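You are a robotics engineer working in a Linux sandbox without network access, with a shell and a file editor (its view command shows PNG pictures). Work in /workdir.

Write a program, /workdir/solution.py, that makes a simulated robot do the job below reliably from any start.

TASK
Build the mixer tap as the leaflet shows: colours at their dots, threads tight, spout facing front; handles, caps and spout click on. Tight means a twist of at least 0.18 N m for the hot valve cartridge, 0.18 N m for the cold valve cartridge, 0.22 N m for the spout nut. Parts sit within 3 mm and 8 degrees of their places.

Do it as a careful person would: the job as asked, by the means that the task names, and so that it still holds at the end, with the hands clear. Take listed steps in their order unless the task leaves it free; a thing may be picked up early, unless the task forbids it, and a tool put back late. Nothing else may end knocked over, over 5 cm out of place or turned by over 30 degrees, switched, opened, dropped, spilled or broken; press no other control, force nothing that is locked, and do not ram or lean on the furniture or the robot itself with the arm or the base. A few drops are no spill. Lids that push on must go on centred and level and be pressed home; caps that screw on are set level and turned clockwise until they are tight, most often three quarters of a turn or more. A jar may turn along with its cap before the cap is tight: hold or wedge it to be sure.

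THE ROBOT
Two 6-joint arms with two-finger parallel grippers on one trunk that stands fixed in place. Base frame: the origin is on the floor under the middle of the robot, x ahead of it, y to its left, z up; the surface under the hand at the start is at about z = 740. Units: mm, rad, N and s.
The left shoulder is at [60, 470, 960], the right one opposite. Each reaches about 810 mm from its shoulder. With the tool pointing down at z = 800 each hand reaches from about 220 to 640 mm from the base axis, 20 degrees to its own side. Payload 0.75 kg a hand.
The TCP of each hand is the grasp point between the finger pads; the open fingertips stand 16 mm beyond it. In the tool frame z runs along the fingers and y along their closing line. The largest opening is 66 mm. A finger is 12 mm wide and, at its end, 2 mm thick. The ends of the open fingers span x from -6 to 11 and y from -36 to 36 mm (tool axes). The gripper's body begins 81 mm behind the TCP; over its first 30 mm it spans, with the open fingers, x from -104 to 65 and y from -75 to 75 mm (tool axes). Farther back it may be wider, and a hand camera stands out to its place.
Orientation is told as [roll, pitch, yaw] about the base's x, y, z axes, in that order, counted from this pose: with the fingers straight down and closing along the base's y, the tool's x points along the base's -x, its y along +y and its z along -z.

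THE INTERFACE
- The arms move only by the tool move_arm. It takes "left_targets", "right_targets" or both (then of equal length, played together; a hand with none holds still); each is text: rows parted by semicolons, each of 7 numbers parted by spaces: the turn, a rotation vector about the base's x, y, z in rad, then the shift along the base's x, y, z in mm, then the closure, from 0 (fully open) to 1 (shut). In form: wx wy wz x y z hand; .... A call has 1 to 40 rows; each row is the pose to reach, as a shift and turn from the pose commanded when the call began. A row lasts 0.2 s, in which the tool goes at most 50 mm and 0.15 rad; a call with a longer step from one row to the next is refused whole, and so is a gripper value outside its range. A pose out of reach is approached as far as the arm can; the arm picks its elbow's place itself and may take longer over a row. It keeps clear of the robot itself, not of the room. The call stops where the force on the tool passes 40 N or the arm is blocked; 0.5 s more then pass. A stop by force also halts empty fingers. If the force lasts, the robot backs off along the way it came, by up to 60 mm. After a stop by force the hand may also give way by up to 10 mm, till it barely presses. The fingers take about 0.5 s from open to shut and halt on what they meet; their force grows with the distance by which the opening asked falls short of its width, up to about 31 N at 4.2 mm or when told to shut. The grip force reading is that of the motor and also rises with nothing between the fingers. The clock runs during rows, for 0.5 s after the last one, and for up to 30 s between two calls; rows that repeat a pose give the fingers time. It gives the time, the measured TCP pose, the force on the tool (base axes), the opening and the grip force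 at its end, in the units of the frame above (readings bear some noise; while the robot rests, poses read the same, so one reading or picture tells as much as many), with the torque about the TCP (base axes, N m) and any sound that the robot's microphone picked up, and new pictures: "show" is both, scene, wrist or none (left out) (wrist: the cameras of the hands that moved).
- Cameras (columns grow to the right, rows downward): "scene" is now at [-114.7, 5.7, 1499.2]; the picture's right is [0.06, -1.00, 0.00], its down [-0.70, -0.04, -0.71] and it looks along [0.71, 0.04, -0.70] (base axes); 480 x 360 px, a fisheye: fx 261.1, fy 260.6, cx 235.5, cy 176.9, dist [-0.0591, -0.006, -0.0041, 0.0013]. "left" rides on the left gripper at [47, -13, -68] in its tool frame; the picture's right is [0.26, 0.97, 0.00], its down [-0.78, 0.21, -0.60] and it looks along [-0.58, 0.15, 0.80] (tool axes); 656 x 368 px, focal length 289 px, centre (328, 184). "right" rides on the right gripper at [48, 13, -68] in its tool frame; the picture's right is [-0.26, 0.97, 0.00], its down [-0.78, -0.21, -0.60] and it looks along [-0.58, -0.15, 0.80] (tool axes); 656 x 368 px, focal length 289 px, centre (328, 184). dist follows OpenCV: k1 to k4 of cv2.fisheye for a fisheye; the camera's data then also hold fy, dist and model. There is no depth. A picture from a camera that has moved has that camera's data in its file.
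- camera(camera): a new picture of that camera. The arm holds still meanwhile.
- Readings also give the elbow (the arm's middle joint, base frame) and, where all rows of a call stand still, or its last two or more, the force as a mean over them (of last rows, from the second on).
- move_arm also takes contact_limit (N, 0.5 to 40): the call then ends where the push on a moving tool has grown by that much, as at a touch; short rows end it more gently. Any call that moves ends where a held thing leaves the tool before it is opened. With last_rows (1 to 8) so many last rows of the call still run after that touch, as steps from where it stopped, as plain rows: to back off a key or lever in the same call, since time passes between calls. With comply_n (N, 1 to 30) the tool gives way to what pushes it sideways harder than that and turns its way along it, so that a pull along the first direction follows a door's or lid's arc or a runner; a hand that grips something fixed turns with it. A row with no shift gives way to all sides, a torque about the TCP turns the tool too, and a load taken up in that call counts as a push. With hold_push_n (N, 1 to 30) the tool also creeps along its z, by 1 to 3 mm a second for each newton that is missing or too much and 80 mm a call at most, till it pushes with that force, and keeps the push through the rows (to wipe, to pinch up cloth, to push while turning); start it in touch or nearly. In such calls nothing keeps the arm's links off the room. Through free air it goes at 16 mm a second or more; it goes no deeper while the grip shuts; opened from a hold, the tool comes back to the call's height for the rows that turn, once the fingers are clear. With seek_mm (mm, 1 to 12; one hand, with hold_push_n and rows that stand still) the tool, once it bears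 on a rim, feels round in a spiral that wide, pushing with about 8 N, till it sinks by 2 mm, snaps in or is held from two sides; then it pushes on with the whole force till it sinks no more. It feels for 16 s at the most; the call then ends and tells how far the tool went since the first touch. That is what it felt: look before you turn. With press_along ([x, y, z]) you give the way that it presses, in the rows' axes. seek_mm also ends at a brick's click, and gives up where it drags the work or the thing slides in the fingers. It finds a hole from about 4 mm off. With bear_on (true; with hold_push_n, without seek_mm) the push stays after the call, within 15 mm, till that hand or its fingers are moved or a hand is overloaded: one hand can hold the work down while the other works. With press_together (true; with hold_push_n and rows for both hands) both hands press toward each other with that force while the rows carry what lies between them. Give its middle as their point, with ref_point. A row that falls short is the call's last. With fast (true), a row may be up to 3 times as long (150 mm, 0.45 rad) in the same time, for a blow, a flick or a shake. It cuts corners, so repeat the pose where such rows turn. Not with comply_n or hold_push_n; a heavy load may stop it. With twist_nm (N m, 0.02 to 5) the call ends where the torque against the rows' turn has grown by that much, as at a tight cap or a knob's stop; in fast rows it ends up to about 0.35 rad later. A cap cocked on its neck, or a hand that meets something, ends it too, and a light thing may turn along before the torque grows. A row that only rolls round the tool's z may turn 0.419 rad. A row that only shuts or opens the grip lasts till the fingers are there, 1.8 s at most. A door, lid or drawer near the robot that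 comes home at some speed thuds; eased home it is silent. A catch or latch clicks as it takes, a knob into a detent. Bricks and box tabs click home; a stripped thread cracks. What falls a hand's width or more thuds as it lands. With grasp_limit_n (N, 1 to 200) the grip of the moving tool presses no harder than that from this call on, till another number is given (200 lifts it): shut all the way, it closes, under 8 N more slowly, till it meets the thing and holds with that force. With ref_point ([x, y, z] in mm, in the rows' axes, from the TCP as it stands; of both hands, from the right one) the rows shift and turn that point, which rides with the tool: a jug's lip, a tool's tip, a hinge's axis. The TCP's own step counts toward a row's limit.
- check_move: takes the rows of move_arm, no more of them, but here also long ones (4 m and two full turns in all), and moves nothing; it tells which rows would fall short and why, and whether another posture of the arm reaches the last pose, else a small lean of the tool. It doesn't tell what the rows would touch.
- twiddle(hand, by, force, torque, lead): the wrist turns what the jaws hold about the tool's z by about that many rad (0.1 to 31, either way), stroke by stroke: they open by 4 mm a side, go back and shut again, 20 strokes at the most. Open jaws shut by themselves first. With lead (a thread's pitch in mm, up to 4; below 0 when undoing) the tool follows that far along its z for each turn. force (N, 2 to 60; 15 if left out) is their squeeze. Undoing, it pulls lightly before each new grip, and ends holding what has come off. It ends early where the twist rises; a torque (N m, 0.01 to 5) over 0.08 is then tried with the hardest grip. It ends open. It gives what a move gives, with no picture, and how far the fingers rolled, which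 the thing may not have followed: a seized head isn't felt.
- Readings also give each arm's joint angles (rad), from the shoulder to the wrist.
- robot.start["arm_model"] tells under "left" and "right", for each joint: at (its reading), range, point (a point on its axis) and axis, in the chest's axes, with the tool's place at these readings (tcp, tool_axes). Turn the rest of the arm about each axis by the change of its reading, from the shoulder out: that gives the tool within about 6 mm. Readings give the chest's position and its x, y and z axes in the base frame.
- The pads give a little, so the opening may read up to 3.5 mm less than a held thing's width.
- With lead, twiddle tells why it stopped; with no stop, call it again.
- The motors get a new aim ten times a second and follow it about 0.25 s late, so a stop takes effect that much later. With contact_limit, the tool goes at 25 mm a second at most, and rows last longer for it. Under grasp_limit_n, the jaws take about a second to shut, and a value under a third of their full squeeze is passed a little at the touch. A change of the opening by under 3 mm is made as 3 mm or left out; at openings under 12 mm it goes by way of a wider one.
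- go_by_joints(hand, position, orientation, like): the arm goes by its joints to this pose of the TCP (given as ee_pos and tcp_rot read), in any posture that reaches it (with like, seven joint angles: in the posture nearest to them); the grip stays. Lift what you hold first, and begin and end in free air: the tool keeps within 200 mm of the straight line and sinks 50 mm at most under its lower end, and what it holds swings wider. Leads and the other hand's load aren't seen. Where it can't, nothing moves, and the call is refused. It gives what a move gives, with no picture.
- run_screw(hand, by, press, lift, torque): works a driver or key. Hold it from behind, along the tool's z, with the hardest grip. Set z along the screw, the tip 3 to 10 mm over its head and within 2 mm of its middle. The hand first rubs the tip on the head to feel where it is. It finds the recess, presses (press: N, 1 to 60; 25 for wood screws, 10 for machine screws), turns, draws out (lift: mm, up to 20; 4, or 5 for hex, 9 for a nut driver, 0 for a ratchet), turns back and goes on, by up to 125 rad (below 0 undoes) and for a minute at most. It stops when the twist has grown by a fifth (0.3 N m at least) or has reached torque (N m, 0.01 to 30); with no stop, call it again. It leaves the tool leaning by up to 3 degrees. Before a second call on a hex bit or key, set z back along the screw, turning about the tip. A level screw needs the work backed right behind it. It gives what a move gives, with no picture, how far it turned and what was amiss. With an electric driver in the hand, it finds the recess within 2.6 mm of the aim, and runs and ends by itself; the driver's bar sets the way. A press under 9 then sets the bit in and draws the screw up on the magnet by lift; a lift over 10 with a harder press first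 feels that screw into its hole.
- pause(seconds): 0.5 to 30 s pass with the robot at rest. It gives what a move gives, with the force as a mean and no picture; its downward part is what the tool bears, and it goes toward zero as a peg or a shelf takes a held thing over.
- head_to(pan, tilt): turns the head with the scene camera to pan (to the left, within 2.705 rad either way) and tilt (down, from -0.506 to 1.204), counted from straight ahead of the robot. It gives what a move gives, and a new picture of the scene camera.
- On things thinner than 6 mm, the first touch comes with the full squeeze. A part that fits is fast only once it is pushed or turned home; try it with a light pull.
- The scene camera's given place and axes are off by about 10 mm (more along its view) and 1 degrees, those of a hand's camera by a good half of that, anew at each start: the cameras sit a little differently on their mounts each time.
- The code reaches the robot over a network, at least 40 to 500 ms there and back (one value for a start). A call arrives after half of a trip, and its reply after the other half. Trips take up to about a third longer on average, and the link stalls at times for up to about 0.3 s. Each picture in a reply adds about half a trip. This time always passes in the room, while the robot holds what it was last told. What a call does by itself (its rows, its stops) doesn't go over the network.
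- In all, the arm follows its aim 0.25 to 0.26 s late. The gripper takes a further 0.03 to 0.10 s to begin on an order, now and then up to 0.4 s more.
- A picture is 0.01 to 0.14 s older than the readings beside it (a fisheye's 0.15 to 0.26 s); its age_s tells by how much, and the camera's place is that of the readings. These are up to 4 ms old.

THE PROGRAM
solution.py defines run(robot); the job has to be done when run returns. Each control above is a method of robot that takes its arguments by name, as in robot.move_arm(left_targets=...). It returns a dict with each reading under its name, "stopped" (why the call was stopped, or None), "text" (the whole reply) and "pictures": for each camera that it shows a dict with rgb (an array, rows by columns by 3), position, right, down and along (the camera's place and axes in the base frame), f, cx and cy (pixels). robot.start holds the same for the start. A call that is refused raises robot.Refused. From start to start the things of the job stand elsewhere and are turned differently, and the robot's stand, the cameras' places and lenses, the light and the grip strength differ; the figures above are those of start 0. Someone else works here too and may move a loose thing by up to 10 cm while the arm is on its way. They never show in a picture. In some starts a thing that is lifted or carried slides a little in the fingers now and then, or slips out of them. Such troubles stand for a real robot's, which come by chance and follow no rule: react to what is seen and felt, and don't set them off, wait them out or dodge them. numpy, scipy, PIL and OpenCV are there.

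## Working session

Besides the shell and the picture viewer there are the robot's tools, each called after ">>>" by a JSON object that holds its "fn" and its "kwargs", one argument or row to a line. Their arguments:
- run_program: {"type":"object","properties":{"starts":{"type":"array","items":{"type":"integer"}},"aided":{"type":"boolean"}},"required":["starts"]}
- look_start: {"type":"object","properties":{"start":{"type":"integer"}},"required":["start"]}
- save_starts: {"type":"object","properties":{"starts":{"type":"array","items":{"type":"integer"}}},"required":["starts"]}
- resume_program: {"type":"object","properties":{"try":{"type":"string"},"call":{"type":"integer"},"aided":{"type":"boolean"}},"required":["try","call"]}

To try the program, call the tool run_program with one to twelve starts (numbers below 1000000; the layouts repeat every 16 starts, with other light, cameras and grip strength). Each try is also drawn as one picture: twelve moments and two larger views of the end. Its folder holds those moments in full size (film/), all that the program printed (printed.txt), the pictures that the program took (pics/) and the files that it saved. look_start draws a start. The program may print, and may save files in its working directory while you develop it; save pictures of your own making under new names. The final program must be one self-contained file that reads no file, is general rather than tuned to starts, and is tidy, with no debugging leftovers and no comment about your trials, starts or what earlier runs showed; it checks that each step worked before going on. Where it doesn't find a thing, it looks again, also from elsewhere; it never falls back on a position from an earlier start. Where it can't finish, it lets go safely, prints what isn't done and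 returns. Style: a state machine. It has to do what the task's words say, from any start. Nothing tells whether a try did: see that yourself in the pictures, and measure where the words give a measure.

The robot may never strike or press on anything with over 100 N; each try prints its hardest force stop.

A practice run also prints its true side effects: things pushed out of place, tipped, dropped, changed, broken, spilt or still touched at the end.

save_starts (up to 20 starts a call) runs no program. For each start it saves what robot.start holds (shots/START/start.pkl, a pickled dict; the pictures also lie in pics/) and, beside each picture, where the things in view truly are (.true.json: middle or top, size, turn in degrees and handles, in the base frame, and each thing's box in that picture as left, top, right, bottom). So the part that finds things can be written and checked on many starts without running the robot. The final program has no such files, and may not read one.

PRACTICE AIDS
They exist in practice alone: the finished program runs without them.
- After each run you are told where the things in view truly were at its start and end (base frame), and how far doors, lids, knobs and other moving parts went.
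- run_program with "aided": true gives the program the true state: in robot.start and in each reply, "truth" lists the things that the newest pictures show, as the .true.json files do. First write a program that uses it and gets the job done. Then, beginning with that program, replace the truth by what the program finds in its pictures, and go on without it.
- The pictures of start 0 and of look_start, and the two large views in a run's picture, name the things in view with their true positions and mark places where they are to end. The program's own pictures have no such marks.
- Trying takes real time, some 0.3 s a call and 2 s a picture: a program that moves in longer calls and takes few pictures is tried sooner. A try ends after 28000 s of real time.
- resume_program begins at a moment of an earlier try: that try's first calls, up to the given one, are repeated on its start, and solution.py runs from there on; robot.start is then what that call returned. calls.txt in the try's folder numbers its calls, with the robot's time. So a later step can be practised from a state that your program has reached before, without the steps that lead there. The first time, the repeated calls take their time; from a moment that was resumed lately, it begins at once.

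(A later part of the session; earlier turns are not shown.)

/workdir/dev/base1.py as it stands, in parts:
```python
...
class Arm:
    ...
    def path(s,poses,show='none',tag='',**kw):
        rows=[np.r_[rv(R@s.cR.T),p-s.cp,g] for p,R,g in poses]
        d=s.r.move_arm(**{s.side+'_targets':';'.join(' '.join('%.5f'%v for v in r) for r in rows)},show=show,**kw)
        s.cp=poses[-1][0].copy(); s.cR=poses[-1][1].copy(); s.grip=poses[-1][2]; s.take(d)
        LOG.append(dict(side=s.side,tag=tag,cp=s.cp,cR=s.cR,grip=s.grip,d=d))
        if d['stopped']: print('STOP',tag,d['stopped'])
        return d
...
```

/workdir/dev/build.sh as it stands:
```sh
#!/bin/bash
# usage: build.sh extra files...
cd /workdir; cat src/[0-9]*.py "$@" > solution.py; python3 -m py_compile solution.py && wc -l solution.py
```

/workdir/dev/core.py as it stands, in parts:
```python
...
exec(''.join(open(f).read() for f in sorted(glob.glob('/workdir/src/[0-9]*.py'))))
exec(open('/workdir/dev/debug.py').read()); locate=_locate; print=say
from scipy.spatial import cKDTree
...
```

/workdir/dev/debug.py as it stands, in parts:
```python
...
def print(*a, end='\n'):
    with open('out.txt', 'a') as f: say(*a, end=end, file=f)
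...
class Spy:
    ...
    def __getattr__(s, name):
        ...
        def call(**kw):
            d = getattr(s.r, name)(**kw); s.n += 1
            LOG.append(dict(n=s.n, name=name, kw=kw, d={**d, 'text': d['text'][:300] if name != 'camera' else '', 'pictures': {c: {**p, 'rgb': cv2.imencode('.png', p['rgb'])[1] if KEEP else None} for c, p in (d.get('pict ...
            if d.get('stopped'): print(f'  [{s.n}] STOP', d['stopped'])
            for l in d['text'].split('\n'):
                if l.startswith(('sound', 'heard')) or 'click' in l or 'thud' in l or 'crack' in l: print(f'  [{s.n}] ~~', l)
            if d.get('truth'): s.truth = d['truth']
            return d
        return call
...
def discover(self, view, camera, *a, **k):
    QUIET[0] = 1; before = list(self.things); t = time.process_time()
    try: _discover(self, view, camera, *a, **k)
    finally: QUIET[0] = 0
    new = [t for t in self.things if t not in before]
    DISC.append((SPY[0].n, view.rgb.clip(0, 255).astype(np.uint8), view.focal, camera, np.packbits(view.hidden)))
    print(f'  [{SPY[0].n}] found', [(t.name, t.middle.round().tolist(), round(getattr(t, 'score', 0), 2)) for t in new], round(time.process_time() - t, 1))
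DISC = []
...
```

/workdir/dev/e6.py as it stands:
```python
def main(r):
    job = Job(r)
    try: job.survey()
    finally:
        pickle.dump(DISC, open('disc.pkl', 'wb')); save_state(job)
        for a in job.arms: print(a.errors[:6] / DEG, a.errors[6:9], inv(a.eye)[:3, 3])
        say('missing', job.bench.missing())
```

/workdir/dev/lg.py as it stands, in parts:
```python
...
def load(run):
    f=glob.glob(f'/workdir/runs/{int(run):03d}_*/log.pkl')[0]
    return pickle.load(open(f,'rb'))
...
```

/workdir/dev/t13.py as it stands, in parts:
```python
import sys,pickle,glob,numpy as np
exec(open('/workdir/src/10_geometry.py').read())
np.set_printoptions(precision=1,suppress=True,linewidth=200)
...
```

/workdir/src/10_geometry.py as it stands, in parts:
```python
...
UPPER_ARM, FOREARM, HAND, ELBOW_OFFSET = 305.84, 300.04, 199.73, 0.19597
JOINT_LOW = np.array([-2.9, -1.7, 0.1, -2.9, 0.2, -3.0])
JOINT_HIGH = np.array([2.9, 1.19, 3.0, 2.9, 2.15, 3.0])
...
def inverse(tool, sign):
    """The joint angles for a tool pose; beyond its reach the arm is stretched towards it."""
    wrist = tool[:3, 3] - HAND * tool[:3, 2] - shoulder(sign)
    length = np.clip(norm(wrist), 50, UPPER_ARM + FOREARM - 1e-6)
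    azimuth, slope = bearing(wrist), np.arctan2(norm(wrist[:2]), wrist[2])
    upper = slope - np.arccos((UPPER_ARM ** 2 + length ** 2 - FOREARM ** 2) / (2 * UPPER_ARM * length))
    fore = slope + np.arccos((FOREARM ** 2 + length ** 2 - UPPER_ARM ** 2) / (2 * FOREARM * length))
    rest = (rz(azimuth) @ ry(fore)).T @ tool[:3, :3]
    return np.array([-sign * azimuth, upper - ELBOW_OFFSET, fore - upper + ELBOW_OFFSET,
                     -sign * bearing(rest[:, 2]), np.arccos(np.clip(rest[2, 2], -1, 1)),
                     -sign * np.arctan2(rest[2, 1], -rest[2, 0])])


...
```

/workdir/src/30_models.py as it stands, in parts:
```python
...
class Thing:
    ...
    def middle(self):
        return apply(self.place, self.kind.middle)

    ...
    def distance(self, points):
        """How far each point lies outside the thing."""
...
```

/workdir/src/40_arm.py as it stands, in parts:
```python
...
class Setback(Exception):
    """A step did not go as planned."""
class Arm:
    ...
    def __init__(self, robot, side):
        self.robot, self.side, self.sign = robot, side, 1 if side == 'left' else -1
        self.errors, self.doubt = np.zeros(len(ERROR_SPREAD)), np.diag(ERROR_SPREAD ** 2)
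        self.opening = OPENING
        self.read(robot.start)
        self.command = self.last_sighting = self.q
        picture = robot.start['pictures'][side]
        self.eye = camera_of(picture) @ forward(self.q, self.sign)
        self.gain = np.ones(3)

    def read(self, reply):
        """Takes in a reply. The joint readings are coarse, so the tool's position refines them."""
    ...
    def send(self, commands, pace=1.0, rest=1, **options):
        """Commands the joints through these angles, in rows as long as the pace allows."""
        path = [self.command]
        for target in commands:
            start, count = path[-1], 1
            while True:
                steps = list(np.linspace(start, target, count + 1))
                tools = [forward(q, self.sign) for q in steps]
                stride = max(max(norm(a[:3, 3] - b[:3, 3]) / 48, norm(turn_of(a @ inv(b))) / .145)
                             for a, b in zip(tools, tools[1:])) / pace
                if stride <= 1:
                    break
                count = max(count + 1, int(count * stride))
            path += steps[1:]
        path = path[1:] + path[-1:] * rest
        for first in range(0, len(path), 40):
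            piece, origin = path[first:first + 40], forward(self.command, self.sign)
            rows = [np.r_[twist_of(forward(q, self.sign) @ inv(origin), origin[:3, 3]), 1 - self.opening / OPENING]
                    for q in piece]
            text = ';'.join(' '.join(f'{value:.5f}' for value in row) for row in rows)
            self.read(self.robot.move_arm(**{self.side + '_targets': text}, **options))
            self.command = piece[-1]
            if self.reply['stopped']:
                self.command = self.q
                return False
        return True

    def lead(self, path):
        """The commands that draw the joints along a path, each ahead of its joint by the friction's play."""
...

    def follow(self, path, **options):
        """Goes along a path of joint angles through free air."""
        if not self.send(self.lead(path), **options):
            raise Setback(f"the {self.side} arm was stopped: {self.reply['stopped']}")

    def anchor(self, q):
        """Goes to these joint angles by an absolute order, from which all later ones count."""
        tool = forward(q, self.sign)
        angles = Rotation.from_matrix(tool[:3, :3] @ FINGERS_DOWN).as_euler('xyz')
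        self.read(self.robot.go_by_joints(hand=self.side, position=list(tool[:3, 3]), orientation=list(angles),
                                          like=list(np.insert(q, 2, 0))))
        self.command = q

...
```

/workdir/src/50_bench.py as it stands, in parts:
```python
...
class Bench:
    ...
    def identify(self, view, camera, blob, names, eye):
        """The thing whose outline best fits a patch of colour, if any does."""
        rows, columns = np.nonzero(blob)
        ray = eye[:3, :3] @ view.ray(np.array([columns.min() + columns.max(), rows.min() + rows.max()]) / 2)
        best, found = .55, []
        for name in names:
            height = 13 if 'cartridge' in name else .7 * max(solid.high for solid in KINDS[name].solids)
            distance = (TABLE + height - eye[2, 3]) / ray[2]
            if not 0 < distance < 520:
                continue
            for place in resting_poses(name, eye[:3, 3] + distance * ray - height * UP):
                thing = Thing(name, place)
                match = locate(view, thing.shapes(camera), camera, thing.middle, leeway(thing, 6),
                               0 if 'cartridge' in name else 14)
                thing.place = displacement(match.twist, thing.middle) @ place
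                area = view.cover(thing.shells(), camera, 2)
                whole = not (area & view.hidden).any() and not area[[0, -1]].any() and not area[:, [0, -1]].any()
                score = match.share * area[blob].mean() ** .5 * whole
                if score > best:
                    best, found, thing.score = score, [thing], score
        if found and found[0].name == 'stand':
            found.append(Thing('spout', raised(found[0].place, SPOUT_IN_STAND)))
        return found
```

```bash
cd /workdir && cut -c1-260 runs/028_start0/out.txt runs/028_start13/out.txt; python3 dev/sh.py 028_start0 -c 4 -s .25
```

```text
  [10] fit 0.98 385 r[-1.  -3.7  3.4] t[  5.2 -15.6   8.3]
  [12] fit 0.99 421 r[ 0.   0.3 -0. ] t[-1.2 -0.5 -0.2]
  [12] found [('red handle', [649.0, 116.0, 760.0], np.float64(0.63)), ('shroud', [602.0, 261.0, 766.0], np.float64(1.0))] 3.1
  [14] fit 1.00 131 r[-0.2 -0.1 -0.1] t[ 3.3 -4.8  1.9]
  [14] found [] 0.1
  [16] fit 0.03 4 r[0. 0. 0.] t[ 0. -0. -0.]
  [16] found [('red cap', [681.0, 106.0, 745.0], np.float64(0.57))] 0.5
  [18] fit 0.00 0 r[-0.  0. -0.] t[-0.  0.  0.]
  [18] found [] 0.1
  [20] fit 1.00 135 r[ 0.1  0.1 -0. ] t[-0.5  0.5  0.1]
  [20] found [] 0.1
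  [22] fit 1.00 134 r[ 0.  0. -0.] t[ 0.  -0.   0.1]
  [22] found [] 0.1
  [24] fit 1.00 134 r[ 0.  0. -0.] t[-0. -0.  0.]
  [24] found [] 0.1
  [26] fit 1.00 132 r[ 0.  0. -0.] t[-0.  -0.1  0.1]
  [26] found [] 0.1
  [34] fit 0.97 288 r[ 1.8  3.2 -1.1] t[-18.5  -8.4   6. ]
  [36] fit 1.00 50 r[0.5 0.6 0. ] t[-6.2  2.1  1.3]
  [36] found [] 1.2
  [38] fit 0.98 273 r[ 0.2 -0.1  0. ] t[0.6 0.  0.1]
  [38] found [] 0.5
  [40] fit 1.00 43 r[-0.1 -0.1 -0. ] t[ 0.6 -0.7 -1. ]
  [40] found [('nut', [631.0, -294.0, 753.0], np.float64(0.86))] 0.5
  [42] fit 0.00 0 r[0. 0. 0.] t[0. 0. 0.]
  [42] found [] 0.8
  [44] fit 0.00 0 r[0. 0. 0.] t[0. 0. 0.]
  [44] found [] 0.1
  [46] fit 1.00 27 r[0.  0.1 0.1] t[-1.1  0.5 -0.7]
  [46] found [('stand', [592.0, -197.0, 760.0], np.float64(0.8)), ('spout', [592.0, -197.0, 848.0], 0)] 0.2
  [48] fit 1.00 26 r[-0.  0.  0.] t[-0.3 -0.  -0.2]
  [48] found [('shroud', [304.0, -135.0, 766.0], np.float64(0.78))] 0.1
  [50] fit 0.97 250 r[ 0.1 -0.1 -0. ] t[0.4 0.2 0.4]
  [50] found [('blue handle', [344.0, -39.0, 759.0], np.float64(0.75)), ('blue cartridge', [416.0, 164.0, 753.0], np.float64(0.83)), ('blue cap', [378.0, 101.0, 745.0], np.float64(0.8)), ('seal', [341.0, 152.0, 744.0], np.float64(1.0))] 0.7
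[-1.51  0.92 -1.63  2.76  2.79 -5.49] [ 7.28 12.87 -0.64] [ 52.51 -18.35 -66.01]
[ 2.18  0.36  0.05 -3.86 -0.72  1.17] [15.88  6.76 -0.31] [ 43.45  19.44 -70.21]
  [7] fit 0.98 373 r[ 0.8 -3.  -0.9] t[-3.4 12.5  6.1]
  [9] fit 0.88 266 r[-0.  -0.1 -0.1] t[ 0.9  0.  -0.1]
  [9] found [('red cap', [526.0, 223.0, 745.0], np.float64(0.76)), ('nut', [665.0, -123.0, 753.0], np.float64(0.7)), ('gland ring', [655.0, 112.0, 744.0], np.float64(1.0))] 2.2
  [11] fit 0.83 237 r[-0.   0.2  0. ] t[-1.3  0.5 -0.5]
  [11] found [] 0.2
  [13] fit 0.59 108 r[-0.1  0.   0. ] t[ 0.5 -1.1  0.8]
  [13] found [('red handle', [608.0, 387.0, 759.0], np.float64(0.72)), ('block', [610.0, 253.0, 760.0], np.float64(0.97))] 0.6
  [15] fit 0.00 0 r[0. 0. 0.] t[0. 0. 0.]
  [15] found [] 0.0
  [17] fit 0.00 0 r[0. 0. 0.] t[0. 0. 0.]
  [17] found [('red cartridge', [474.0, 351.0, 753.0], np.float64(0.79))] 0.6
  [19] fit 0.84 147 r[-0.   0.1 -0. ] t[-0.5 -0.4 -0.9]
  [19] found [('blue cartridge', [435.0, 185.0, 753.0], np.float64(0.89))] 0.5
  [21] fit 0.93 184 r[-0.1 -0.   0. ] t[ 0.3 -0.1  0.3]
  [21] found [] 0.1
  [23] fit 0.93 149 r[ 0.  -0.1 -0. ] t[ 0.7 -0.3  0.6]
  [23] found [('blue handle', [362.0, -110.0, 760.0], np.float64(0.76)), ('shroud', [374.0, 81.0, 766.0], np.float64(1.0)), ('seal', [312.0, -230.0, 744.0], np.float64(1.0)), ('seal', [512.0, -194.0, 744.0], np.float64(1.0))] 0.4
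  [28] fit 1.00 339 r[ 2.8 -0.1 -0.9] t[-8.3 32.3 10.6]
  [30] fit 1.00 311 r[-0.2  0.3 -0.1] t[-4.2 -1.3 -3.9]
  [30] found [('stand', [636.0, -327.0, 760.0], np.float64(0.62)), ('spout', [636.0, -327.0, 848.0], 0)] 0.1
  [32] fit 1.00 345 r[-0.1  0.3 -0. ] t[-0.3 -0.2 -1.9]
  [32] found [('blue cap', [687.0, -257.0, 745.0], np.float64(1.0))] 0.1
  [34] fit 1.00 251 r[ 0.  -0.1 -0.1] t[ 2.2 -1.   0.2]
  [34] found [] 0.0
  [36] fit 1.00 12 r[-0.  0.  0.] t[-0.2 -0.3 -0.3]
  [36] found [] 0.0
  [38] fit 0.00 0 r[0. 0. 0.] t[0. 0. 0.]
  [38] found [] 0.0
  [40] fit 0.93 157 r[ 0.2 -0.1  0. ] t[0.7 1.3 3.1]
  [40] found [('shroud', [482.0, -297.0, 766.0], np.float64(1.0))] 0.1
  [42] fit 0.99 197 r[-0.1  0.2  0. ] t[-0.9 -0.3 -1.3]
  [42] found [] 0.0
  [44] fit 0.98 157 r[-0.1  0.2  0. ] t[-1.  -0.3 -1.7]
  [44] found [] 0.0
[-0.64  0.05  0.45  2.49  0.79 -0.01] [ 16.13 -13.89   3.14] [ 40.75 -12.48 -64.29]
[ 0.27  0.53 -0.97 -1.76  2.84 -0.75] [ 12.54 -14.84  -3.8 ] [ 48.32  14.17 -67.45]
18 (920, 1312, 3)
```

View /workdir/pics/m.png

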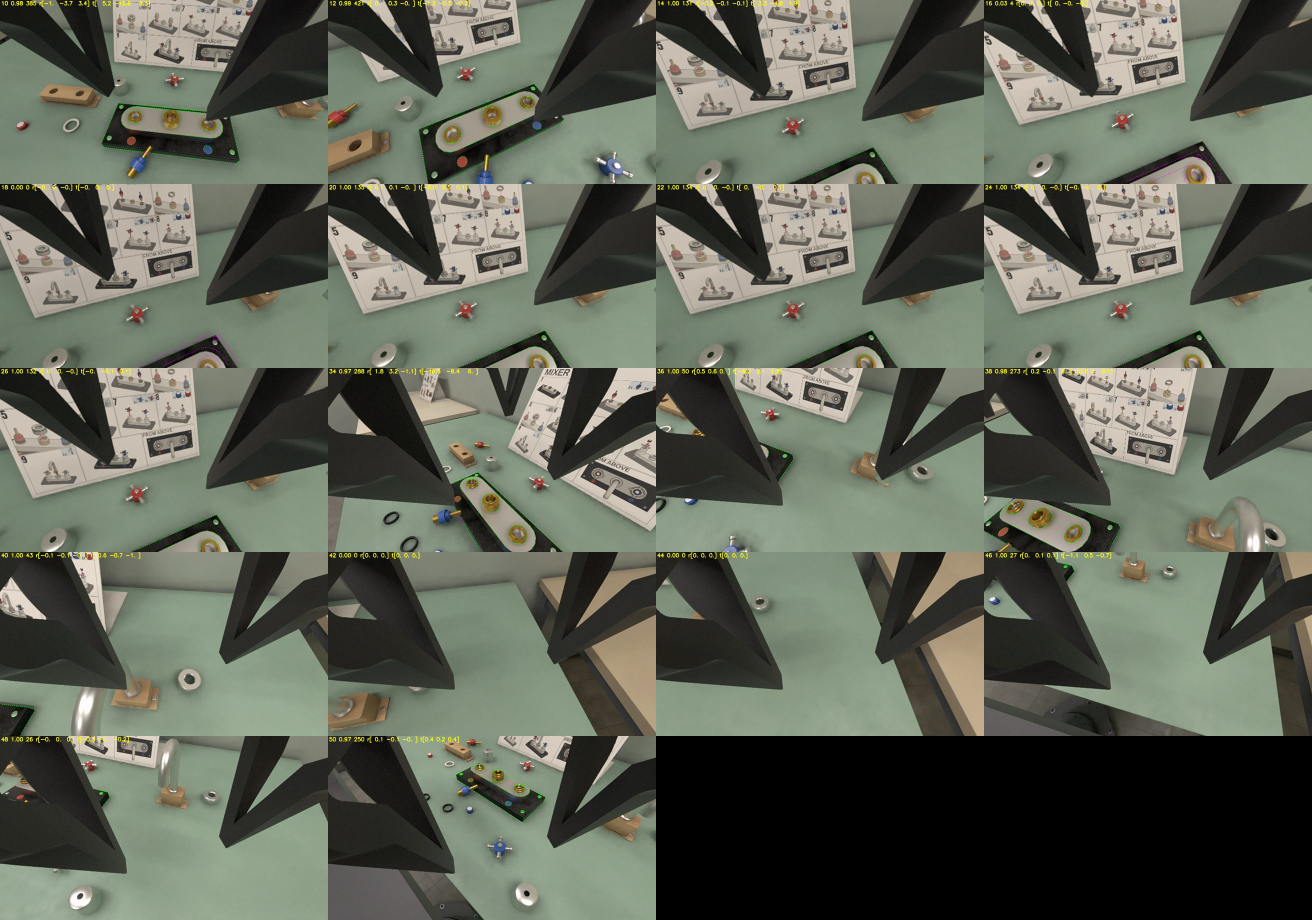

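```bash
cd /workdir && python3 - <<'E'
import pickle,numpy as np
np.set_printoptions(precision=3,suppress=True,linewidth=220)
for e in pickle.load(open('runs/028_start0/log.pkl','rb')):
    d=e['d']
    if 11<=e['n']<=27 and e['name']=='move_arm':
        rows=e['kw']['left_targets'].split(';');print(e['n'],len(rows),np.array(rows[-1].split(),float),d['left_ee_pos'],d['left_joint angles'],d['clock'],repr(d['text'][:200]))
E
sed -n 13,18p runs/028_start0/calls.txt | cut -c1-300
```

```text
11 8 [  0.087   0.099  -0.553  37.276  25.443 -31.837   0.   ] [430.8, 126.1, 958.2] [0.766, 0.508, 0.0, 1.182, -0.049, 1.403, 0.148] 20.3 'clock: 20.3\nleft_ee_pos: [430.8, 126.1, 958.2]\nleft_tcp_rot: [0.042, -0.056, -0.625]\nleft_wrist_force: [2.2, -1.7, 2.8]\nleft_torque: [0.1, 0.1, -0.03]\nleft_width: 66.0\nleft_gripper_force: 0.0\nleft_joi'
13 10 [ -0.137  -0.161   0.069 107.975 -42.373  16.476   0.   ] [529.2, 88.9, 981.5] [0.7, 0.99, 0.0, 0.232, -0.054, 1.723, 0.133] 25.6 'clock: 25.6\nleft_ee_pos: [529.2, 88.9, 981.5]\nleft_tcp_rot: [0.025, -0.203, -0.555]\nleft_wrist_force: [-2.1, 2.6, -0.2]\nleft_torque: [0.02, 0.08, -0.01]\nleft_width: 66.0\nleft_gripper_force: 0.1\nleft_j'
15 8 [  0.086   0.15    0.257  30.151 155.179   7.644   0.   ] [528.9, 89.0, 986.5] [0.7, 0.965, 0.0, 0.267, -0.052, 1.703, 0.136] 26.9 'clock: 26.9\nleft_ee_pos: [528.9, 89.0, 986.5]\nleft_tcp_rot: [0.023, -0.211, -0.553]\nleft_wrist_force: [1.8, -1.7, -0.1]\nleft_torque: [-0.1, -0.01, 0.03]\nleft_width: 66.0\nleft_gripper_force: 0.0\nleft_j'
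17 15 [  0.011   0.039   0.29  -19.244 168.435 -23.886   0.   ] [527.6, 90.2, 986.3] [0.7, 0.993, 0.0, 0.209, -0.056, 1.744, 0.133] 28.5 'clock: 28.5\nleft_ee_pos: [527.6, 90.2, 986.3]\nleft_tcp_rot: [0.026, -0.2, -0.555]\nleft_wrist_force: [1.1, -0.2, -0.8]\nleft_torque: [0.02, 0.14, -0.02]\nleft_width: 66.0\nleft_gripper_force: 0.0\nleft_joi'
19 21 [  -0.003    0.006   -0.075 -181.46    -2.383   -5.504    0.   ] [527.4, 90.2, 984.4] [0.7, 0.993, 0.0, 0.216, -0.056, 1.742, 0.133] 29.8 'clock: 29.8\nleft_ee_pos: [527.4, 90.2, 984.4]\nleft_tcp_rot: [0.026, -0.197, -0.555]\nleft_wrist_force: [1.0, -0.6, -0.2]\nleft_torque: [0.05, 0.15, 0.02]\nleft_width: 66.0\nleft_gripper_force: 0.1\nleft_jo'
21 26 [   0.001    0.004   -0.409 -126.405  -70.252   -2.386    0.   ] [527.3, 89.7, 984.3] [0.7, 0.991, 0.0, 0.222, -0.052, 1.738, 0.129] 31.1 'clock: 31.1\nleft_ee_pos: [527.3, 89.7, 984.3]\nleft_tcp_rot: [0.024, -0.197, -0.559]\nleft_wrist_force: [0.5, 0.2, -0.5]\nleft_torque: [0.16, 0.08, 0.06]\nleft_width: 66.0\nleft_gripper_force: 0.1\nleft_joi'
23 24 [ -0.     -0.003  -0.047 108.725 -90.896   3.692   0.   ] [527.3, 89.7, 984.3] [0.7, 0.99, 0.0, 0.222, -0.052, 1.738, 0.129] 32.3 'clock: 32.3\nleft_ee_pos: [527.3, 89.7, 984.3]\nleft_tcp_rot: [0.024, -0.197, -0.559]\nleft_wrist_force: [1.3, -0.5, -0.1]\nleft_torque: [0.15, 0.09, 0.04]\nleft_width: 66.0\nleft_gripper_force: 0.1\nleft_jo'
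25 19 [  -0.      -0.002   -0.442  -89.308 -164.47     2.227    0.   ] [528.3, 88.6, 982.1] [0.7, 0.998, 0.0, 0.215, -0.054, 1.735, 0.129] 33.7 'clock: 33.7\nleft_ee_pos: [528.3, 88.6, 982.1]\nleft_tcp_rot: [0.026, -0.199, -0.559]\nleft_wrist_force: [1.1, 0.1, -1.4]\nleft_torque: [0.04, 0.06, 0.0]\nleft_width: 66.0\nleft_gripper_force: 0.1\nleft_join'
27 37 [  0.006  -0.009   2.157 -99.282 601.167 123.197   0.   ] [528.3, 88.6, 982.0] [0.702, 0.998, 0.0, 0.215, -0.054, 1.735, 0.129] 35.0 'clock: 35.0\nleft_ee_pos: [528.3, 88.6, 982.0]\nleft_tcp_rot: [0.026, -0.199, -0.56]\nleft_wrist_force: [0.4, -1.3, -0.2]\nleft_torque: [0.01, 0.08, -0.01]\nleft_width: 66.0\nleft_gripper_force: 0.1\nleft_jo'
13 25.6 s move_arm
14 25.7 s camera
15 26.9 s move_arm
16 27.0 s camera
17 28.5 s move_arm
18 28.7 s camera
```

```bash
cd /workdir && python3 - <<'E'
s=open('src/10_geometry.py').read()
s=s.replace("UPPER_ARM + FOREARM - 1e-6)","LONGEST)").replace("JOINT_LOW = np","LONGEST = 600.0\nJOINT_LOW = np")
open('src/10_geometry.py','w').write(s)
s=open('src/40_arm.py').read()
old=s[s.index("    def follow("):s.index("    def anchor(")]
new='''    def follow(self, path, **options):
        """Goes along a path of joint angles through free air."""
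        if not self.send(self.lead(path), **options):
            raise Setback(f"the {self.side} arm was stopped: {self.reply['stopped']}")
        if np.abs(self.q - path[-1]).max() > .08:
            self.adrift = True
            raise Setback(f'the {self.side} arm fell short')

'''
s=s.replace(old,new)
s=s.replace("""                self.command = self.q
                return False""","""                self.command, self.adrift = self.q, True
                return False""")
s=s.replace("""like=list(np.insert(q, 2, 0))))
        self.command = q""","""like=list(np.insert(q, 2, 0))))
        self.command, self.adrift = q, False""")
s=s.replace("self.command = self.last_sighting = self.q\n","self.command = self.last_sighting = self.q\n        self.adrift = True\n")
open('src/40_arm.py','w').write(s)
s=open('dev/debug.py').read()
old=s[s.index("            if d.get('stopped')"):s.index("            if d.get('truth')")]
new='''            for l in d['text'].split('\\n'):
                if l and not l.startswith(('left_', 'right_', 'chest', 'head pan', 'truth', 'clock', 'picture')): print(f'  [{s.n}] ~~', l[:300])
'''
s=s.replace(old,new).replace("round(getattr(t, 'score', 0), 2)","round(float(getattr(t, 'score', 0)), 2)")
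open('dev/debug.py','w').write(s)
s=open('src/50_bench.py').read()
s=s.replace("""                score = match.share * area[blob].mean() ** .5 * whole
""","""                apart = all(other.distance(thing.middle[None]) > 8 for other in self.things)
                score = match.share * area[blob].mean() ** .5 * whole * apart
""")
open('src/50_bench.py','w').write(s)
E
dev/build.sh dev/debug.py dev/e6.py
```

```text
1132 solution.py
```

>>> {"fn": "run_program", "kwargs": {
  "starts": [0,1,2,3,5,6,7,8],
  "aided": true
}}

```text
start 0: the program ran to its end; ended at 97 s after 51 calls; force stops 0; side effects: none; picture: runs/029_start0/film.png
truly, at the start (base frame, mm): valve seal middle [314.0, 230.0, 743.0], turned -159.0 degrees; chrome shroud middle [598.0, 248.0, 759.0], turned -87.0 degrees; valve seal middle [335.0, 144.0, 743.0], turned 151.0 degrees; chrome shroud middle [291.0, -142.0, 759.0], turned -52.0 degrees; nylon gland ring middle [474.0, 325.0, 743.0], turned 135.0 degrees; spout nut middle [617.0, -309.0, 750.0], turned -172.0 degrees; swan neck spout middle [539.0, -210.0, 835.0], turned -90.0 degrees; hot valve cartridge middle [645.0, 377.0, 753.0], turned 123.0 degrees; cold valve cartridge middle [414.0, 149.0, 757.0], turned 141.0 degrees; hot cross handle middle [644.0, 101.0, 755.0], turned -165.0 degrees; cold cross handle middle [334.0, -47.0, 755.0], turned 126.0 degrees; cold index cap middle [370.0, 92.0, 746.0], turned -59.0 degrees
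truly, at the end (base frame, mm): chrome shroud middle [598.0, 248.0, 759.0], turned -87.0 degrees; valve seal middle [335.0, 144.0, 743.0], turned 151.0 degrees; chrome shroud middle [291.0, -142.0, 759.0], turned -52.0 degrees; spout nut middle [617.0, -309.0, 750.0], turned -172.0 degrees; swan neck spout middle [539.0, -210.0, 835.0], turned -90.0 degrees; hot valve cartridge middle [645.0, 377.0, 753.0], turned 123.0 degrees; cold valve cartridge middle [414.0, 149.0, 757.0], turned 141.0 degrees; hot cross handle middle [644.0, 101.0, 755.0], turned -165.0 degrees; cold cross handle middle [334.0, -47.0, 755.0], turned 126.0 degrees; cold index cap middle [370.0, 92.0, 746.0], turned -59.0 degrees
missing ['block', 'seal']
real 64 cpu 14 calls 51

start 1: the program ran to its end; ended at 96 s after 45 calls; force stops 0; side effects: none; picture: runs/029_start1/film.png
truly, at the start (base frame, mm): valve seal middle [601.0, -165.0, 743.0], turned 35.0 degrees; chrome shroud middle [371.0, -180.0, 759.0], turned 60.0 degrees; valve seal middle [345.0, -57.0, 743.0], turned -18.0 degrees; chrome shroud middle [626.0, -240.0, 759.0], turned -161.0 degrees; nylon gland ring middle [337.0, -379.0, 743.0], turned 126.0 degrees; spout nut middle [496.0, -343.0, 750.0], turned -104.0 degrees; swan neck spout middle [539.0, -460.0, 835.0], turned -90.0 degrees; hot valve cartridge middle [324.0, 174.0, 753.0], turned 149.0 degrees; cold valve cartridge middle [263.0, 84.0, 753.0], turned -32.0 degrees; hot cross handle middle [435.0, 252.0, 755.0], turned 9.0 degrees; cold cross handle middle [602.0, -363.0, 755.0], turned 38.0 degrees; hot index cap middle [294.0, -110.0, 746.0], turned 22.0 degrees; cold index cap middle [669.0, -352.0, 746.0], turned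 79.0 degrees
truly, at the end (base frame, mm): valve seal middle [601.0, -165.0, 743.0], turned 35.0 degrees; chrome shroud middle [371.0, -180.0, 759.0], turned 60.0 degrees; valve seal middle [345.0, -57.0, 743.0], turned -18.0 degrees; chrome shroud middle [626.0, -240.0, 759.0], turned -161.0 degrees; nylon gland ring middle [337.0, -379.0, 743.0], turned 126.0 degrees; spout nut middle [496.0, -343.0, 750.0], turned -104.0 degrees; swan neck spout middle [539.0, -460.0, 835.0], turned -90.0 degrees; hot valve cartridge middle [324.0, 174.0, 753.0], turned 149.0 degrees; cold valve cartridge middle [263.0, 84.0, 753.0], turned -32.0 degrees; hot cross handle middle [435.0, 252.0, 755.0], turned 9.0 degrees; cold cross handle middle [602.0, -363.0, 755.0], turned 38.0 degrees; hot index cap middle [294.0, -110.0, 746.0], turned 22.0 degrees; cold index cap middle [669.0, -352.0, 746.0], turned 79.0 degrees
missing []
real 59 cpu 10 calls 45

start 2: the program ran to its end; ended at 95 s after 45 calls; force stops 0; side effects: none; picture: runs/029_start2/film.png
truly, at the start (base frame, mm): valve seal middle [429.0, 345.0, 743.0], turned 142.0 degrees; chrome shroud middle [647.0, 362.0, 759.0], turned -46.0 degrees; valve seal middle [427.0, -137.0, 743.0], turned 47.0 degrees; chrome shroud middle [370.0, -253.0, 759.0], turned 178.0 degrees; nylon gland ring middle [520.0, -179.0, 743.0], turned -3.0 degrees; spout nut middle [698.0, -201.0, 750.0], turned -91.0 degrees; swan neck spout middle [539.0, -260.0, 835.0], turned -90.0 degrees; hot valve cartridge middle [444.0, 434.0, 753.0], turned 127.0 degrees; cold valve cartridge middle [506.0, 208.0, 753.0], turned 150.0 degrees; hot cross handle middle [333.0, 201.0, 755.0], turned -49.0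 degrees; cold cross handle middle [283.0, -227.0, 755.0], turned -32.0 degrees; hot index cap middle [590.0, 57.0, 746.0], turned -103.0 degrees; cold index cap middle [599.0, -54.0, 746.0], turned -41.0 degrees
truly, at the end (base frame, mm): chrome shroud middle [647.0, 362.0, 759.0], turned -46.0 degrees; valve seal middle [427.0, -137.0, 743.0], turned 47.0 degrees; chrome shroud middle [370.0, -253.0, 759.0], turned 178.0 degrees; nylon gland ring middle [520.0, -179.0, 743.0], turned -3.0 degrees; spout nut middle [698.0, -201.0, 750.0], turned -91.0 degrees; swan neck spout middle [539.0, -260.0, 835.0], turned -90.0 degrees; hot valve cartridge middle [444.0, 434.0, 753.0], turned 127.0 degrees; cold valve cartridge middle [506.0, 208.0, 753.0], turned 150.0 degrees; hot cross handle middle [333.0, 201.0, 755.0], turned -49.0 degrees; cold cross handle middle [283.0, -227.0, 755.0], turned -32.0 degrees; cold index cap middle [599.0, -54.0, 746.0], turned -41.0 degrees
missing ['block', 'blue handle']
real 61 cpu 10 calls 45

start 3: the program ran to its end; ended at 79 s after 45 calls; force stops 0; side effects: none; picture: runs/029_start3/film.png
truly, at the start (base frame, mm): valve seal middle [289.0, 185.0, 743.0], turned 174.0 degrees; chrome shroud middle [312.0, 5.0, 759.0], turned -98.0 degrees; valve seal middle [393.0, 41.0, 743.0], turned 17.0 degrees; chrome shroud middle [427.0, -182.0, 759.0], turned -141.0 degrees; nylon gland ring middle [419.0, 288.0, 743.0], turned -18.0 degrees; spout nut middle [367.0, 149.0, 750.0], turned -75.0 degrees; swan neck spout middle [539.0, -260.0, 835.0], turned -90.0 degrees; hot valve cartridge middle [595.0, 383.0, 753.0], turned 85.0 degrees; cold valve cartridge middle [577.0, 21.0, 753.0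], turned 3.0 degrees; hot cross handle middle [624.0, 150.0, 755.0], turned -142.0 degrees; cold cross handle middle [287.0, -266.0, 755.0], turned -20.0 degrees; hot index cap middle [627.0, 225.0, 746.0], turned -112.0 degrees; cold index cap middle [527.0, -165.0, 746.0], turned 125.0 degrees
truly, at the end (base frame, mm): chrome shroud middle [312.0, 5.0, 759.0], turned -98.0 degrees; valve seal middle [393.0, 41.0, 743.0], turned 17.0 degrees; chrome shroud middle [427.0, -182.0, 759.0], turned -141.0 degrees; nylon gland ring middle [419.0, 288.0, 743.0], turned -18.0 degrees; spout nut middle [367.0, 149.0, 750.0], turned -75.0 degrees; swan neck spout middle [539.0, -260.0, 835.0], turned -90.0 degrees; cold valve cartridge middle [577.0, 21.0, 753.0], turned 3.0 degrees; hot cross handle middle [624.0, 150.0, 755.0], turned -142.0 degrees; cold cross handle middle [287.0, -266.0, 755.0], turned -20.0 degrees; hot index cap middle [627.0, 225.0, 746.0], turned -112.0 degrees; cold index cap middle [527.0, -165.0, 746.0], turned 125.0 degrees
missing ['block', 'seal', 'blue handle']
real 55 cpu 10 calls 45

start 5: the program ran to its end; ended at 85 s after 45 calls; force stops 0; side effects: none; picture: runs/029_start5/film.png
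truly, at the start (base frame, mm): chrome shroud middle [367.0, 87.0, 759.0], turned -93.0 degrees; chrome shroud middle [462.0, -120.0, 759.0], turned -122.0 degrees; nylon gland ring middle [566.0, 31.0, 743.0], turned -162.0 degrees; spout nut middle [297.0, 71.0, 750.0], turned -52.0 degrees; swan neck spout middle [539.0, -210.0, 835.0], turned -90.0 degrees; hot valve cartridge middle [323.0, 330.0, 753.0], turned -32.0 degrees; cold valve cartridge middle [646.0, 146.0, 753.0], turned 145.0 degrees; hot cross handle middle [638.0, 375.0, 755.0], turned 45.0 degrees; cold cross handle middle [326.0, -154.0, 755.0], turned -151.0 degrees; cold index cap middle [624.0, 75.0, 746.0], turned 43.0 degrees
truly, at the end (base frame, mm): chrome shroud middle [367.0, 87.0, 759.0], turned -93.0 degrees; valve seal middle [289.0, 192.0, 743.0], turned -33.0 degrees; chrome shroud middle [462.0, -120.0, 759.0], turned -122.0 degrees; spout nut middle [297.0, 71.0, 750.0], turned -52.0 degrees; swan neck spout middle [539.0, -210.0, 835.0], turned -90.0 degrees; hot valve cartridge middle [323.0, 330.0, 753.0], turned -32.0 degrees; cold valve cartridge middle [646.0, 146.0, 753.0], turned 145.0 degrees; hot cross handle middle [638.0, 375.0, 755.0], turned 45.0 degrees; cold cross handle middle [326.0, -154.0, 755.0], turned -151.0 degrees
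missing []
real 53 cpu 9 calls 45

start 6: the program ran to its end; ended at 84 s after 45 calls; force stops 0; side effects: none; picture: runs/029_start6/film.png
truly, at the start (base frame, mm): valve seal middle [573.0, 165.0, 743.0], turned -28.0 degrees; chrome shroud middle [439.0, 282.0, 759.0], turned 96.0 degrees; chrome shroud middle [482.0, -199.0, 759.0], turned 45.0 degrees; nylon gland ring middle [368.0, 86.0, 743.0], turned -171.0 degrees; spout nut middle [645.0, 105.0, 750.0], turned 173.0 degrees; swan neck spout middle [539.0, -310.0, 835.0], turned -90.0 degrees; hot valve cartridge middle [308.0, 104.0, 753.0], turned -139.0 degrees; cold valve cartridge middle [372.0, 219.0, 753.0], turned 75.0 degrees; hot cross handle middle [667.0, 306.0, 755.0], turned 137.0 degrees; cold cross handle middle [287.0, -253.0, 755.0], turned 136.0 degrees; hot index cap middle [589.0, -6.0, 746.0], turned -49.0 degrees; cold index cap middle [623.0, -420.0, 746.0], turned 91.0 degrees
truly, at the end (base frame, mm): chrome shroud middle [439.0, 282.0, 759.0], turned 96.0 degrees; valve seal middle [325.0, -18.0, 743.0], turned -123.0 degrees; chrome shroud middle [482.0, -199.0, 759.0], turned 45.0 degrees; nylon gland ring middle [368.0, 86.0, 743.0], turned -171.0 degrees; spout nut middle [645.0, 105.0, 750.0], turned 173.0 degrees; swan neck spout middle [539.0, -310.0, 835.0], turned -90.0 degrees; hot valve cartridge middle [308.0, 104.0, 753.0], turned -139.0 degrees; cold valve cartridge middle [372.0, 219.0, 753.0], turned 75.0 degrees; hot cross handle middle [667.0, 306.0, 755.0], turned 137.0 degrees; cold cross handle middle [287.0, -253.0, 755.0], turned 136.0 degrees; hot index cap middle [589.0, -6.0, 746.0], turned -49.0 degrees; cold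 index cap middle [623.0, -420.0, 746.0], turned 91.0 degrees
missing []
real 53 cpu 8 calls 45

start 7: the program ran to its end; ended at 86 s after 48 calls; force stops 0; side effects: none; picture: runs/029_start7/film.png
truly, at the start (base frame, mm): chrome shroud middle [549.0, 184.0, 759.0], turned 38.0 degrees; valve seal middle [351.0, -116.0, 743.0], turned 22.0 degrees; chrome shroud middle [511.0, -94.0, 759.0], turned 134.0 degrees; nylon gland ring middle [572.0, 37.0, 743.0], turned -131.0 degrees; spout nut middle [587.0, -137.0, 750.0], turned 96.0 degrees; swan neck spout middle [489.0, -260.0, 835.0], turned -90.0 degrees; hot valve cartridge middle [319.0, 97.0, 753.0], turned 3.0 degrees; cold valve cartridge middle [298.0, 259.0, 753.0], turned -9.0 degrees; hot cross handle middle [282.0, 388.0, 755.0], turned 84.0 degrees; cold cross handle middle [425.0, -155.0, 755.0], turned 180.0 degrees; cold index cap middle [393.0, -232.0, 746.0], turned -34.0 degrees
truly, at the end (base frame, mm): chrome shroud middle [549.0, 184.0, 759.0], turned 38.0 degrees; valve seal middle [351.0, -116.0, 743.0], turned 22.0 degrees; chrome shroud middle [511.0, -94.0, 759.0], turned 134.0 degrees; spout nut middle [587.0, -137.0, 750.0], turned 96.0 degrees; swan neck spout middle [489.0, -260.0, 835.0], turned -90.0 degrees; hot valve cartridge middle [319.0, 97.0, 753.0], turned 3.0 degrees; cold valve cartridge middle [298.0, 259.0, 753.0], turned -9.0 degrees; hot cross handle middle [282.0, 388.0, 755.0], turned 84.0 degrees; cold cross handle middle [425.0, -155.0, 755.0], turned 180.0 degrees; hot index cap middle [255.0, 35.0, 746.0], turned 3.0 degrees; cold index cap middle [393.0, -232.0, 746.0], turned -34.0 degrees
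missing ['block', 'seal']
real 55 cpu 8 calls 48

start 8: the program ran to its end; ended at 92 s after 45 calls; force stops 0; side effects: none; picture: runs/029_start8/film.png
truly, at the start (base frame, mm): valve seal middle [584.0, 195.0, 743.0], turned -36.0 degrees; chrome shroud middle [242.0, 140.0, 759.0], turned 46.0 degrees; valve seal middle [430.0, -160.0, 743.0], turned 127.0 degrees; chrome shroud middle [298.0, -33.0, 759.0], turned -75.0 degrees; spout nut middle [558.0, 5.0, 750.0], turned -59.0 degrees; swan neck spout middle [489.0, -210.0, 835.0], turned -90.0 degrees; hot valve cartridge middle [323.0, 76.0, 753.0], turned 7.0 degrees; cold valve cartridge middle [579.0, 116.0, 753.0], turned -58.0 degrees; hot cross handle middle [391.0, 322.0, 755.0], turned 90.0 degrees; cold cross handle middle [443.0, -322.0, 755.0], turned 47.0 degrees; cold index cap middle [356.0, 234.0, 746.0], turned 159.0 degrees; leaflet middle [729.0, 127.0, 873.0], turned -89.0 degrees
truly, at the end (base frame, mm): valve seal middle [584.0, 195.0, 743.0], turned -36.0 degrees; chrome shroud middle [242.0, 140.0, 759.0], turned 46.0 degrees; valve seal middle [430.0, -160.0, 743.0], turned 127.0 degrees; chrome shroud middle [298.0, -33.0, 759.0], turned -75.0 degrees; nylon gland ring middle [256.0, -98.0, 743.0], turned 71.0 degrees; spout nut middle [558.0, 5.0, 750.0], turned -59.0 degrees; swan neck spout middle [489.0, -210.0, 835.0], turned -90.0 degrees; hot valve cartridge middle [323.0, 76.0, 753.0], turned 7.0 degrees; cold valve cartridge middle [579.0, 116.0, 753.0], turned -58.0 degrees; hot cross handle middle [391.0, 322.0, 755.0], turned 90.0 degrees; cold cross handle middle [443.0, -322.0, 755.0], turned 47.0 degrees; cold index cap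 middle [356.0, 234.0, 746.0], turned 159.0 degrees
missing ['block', 'gland ring', 'shroud']
real 56 cpu 9 calls 45
```

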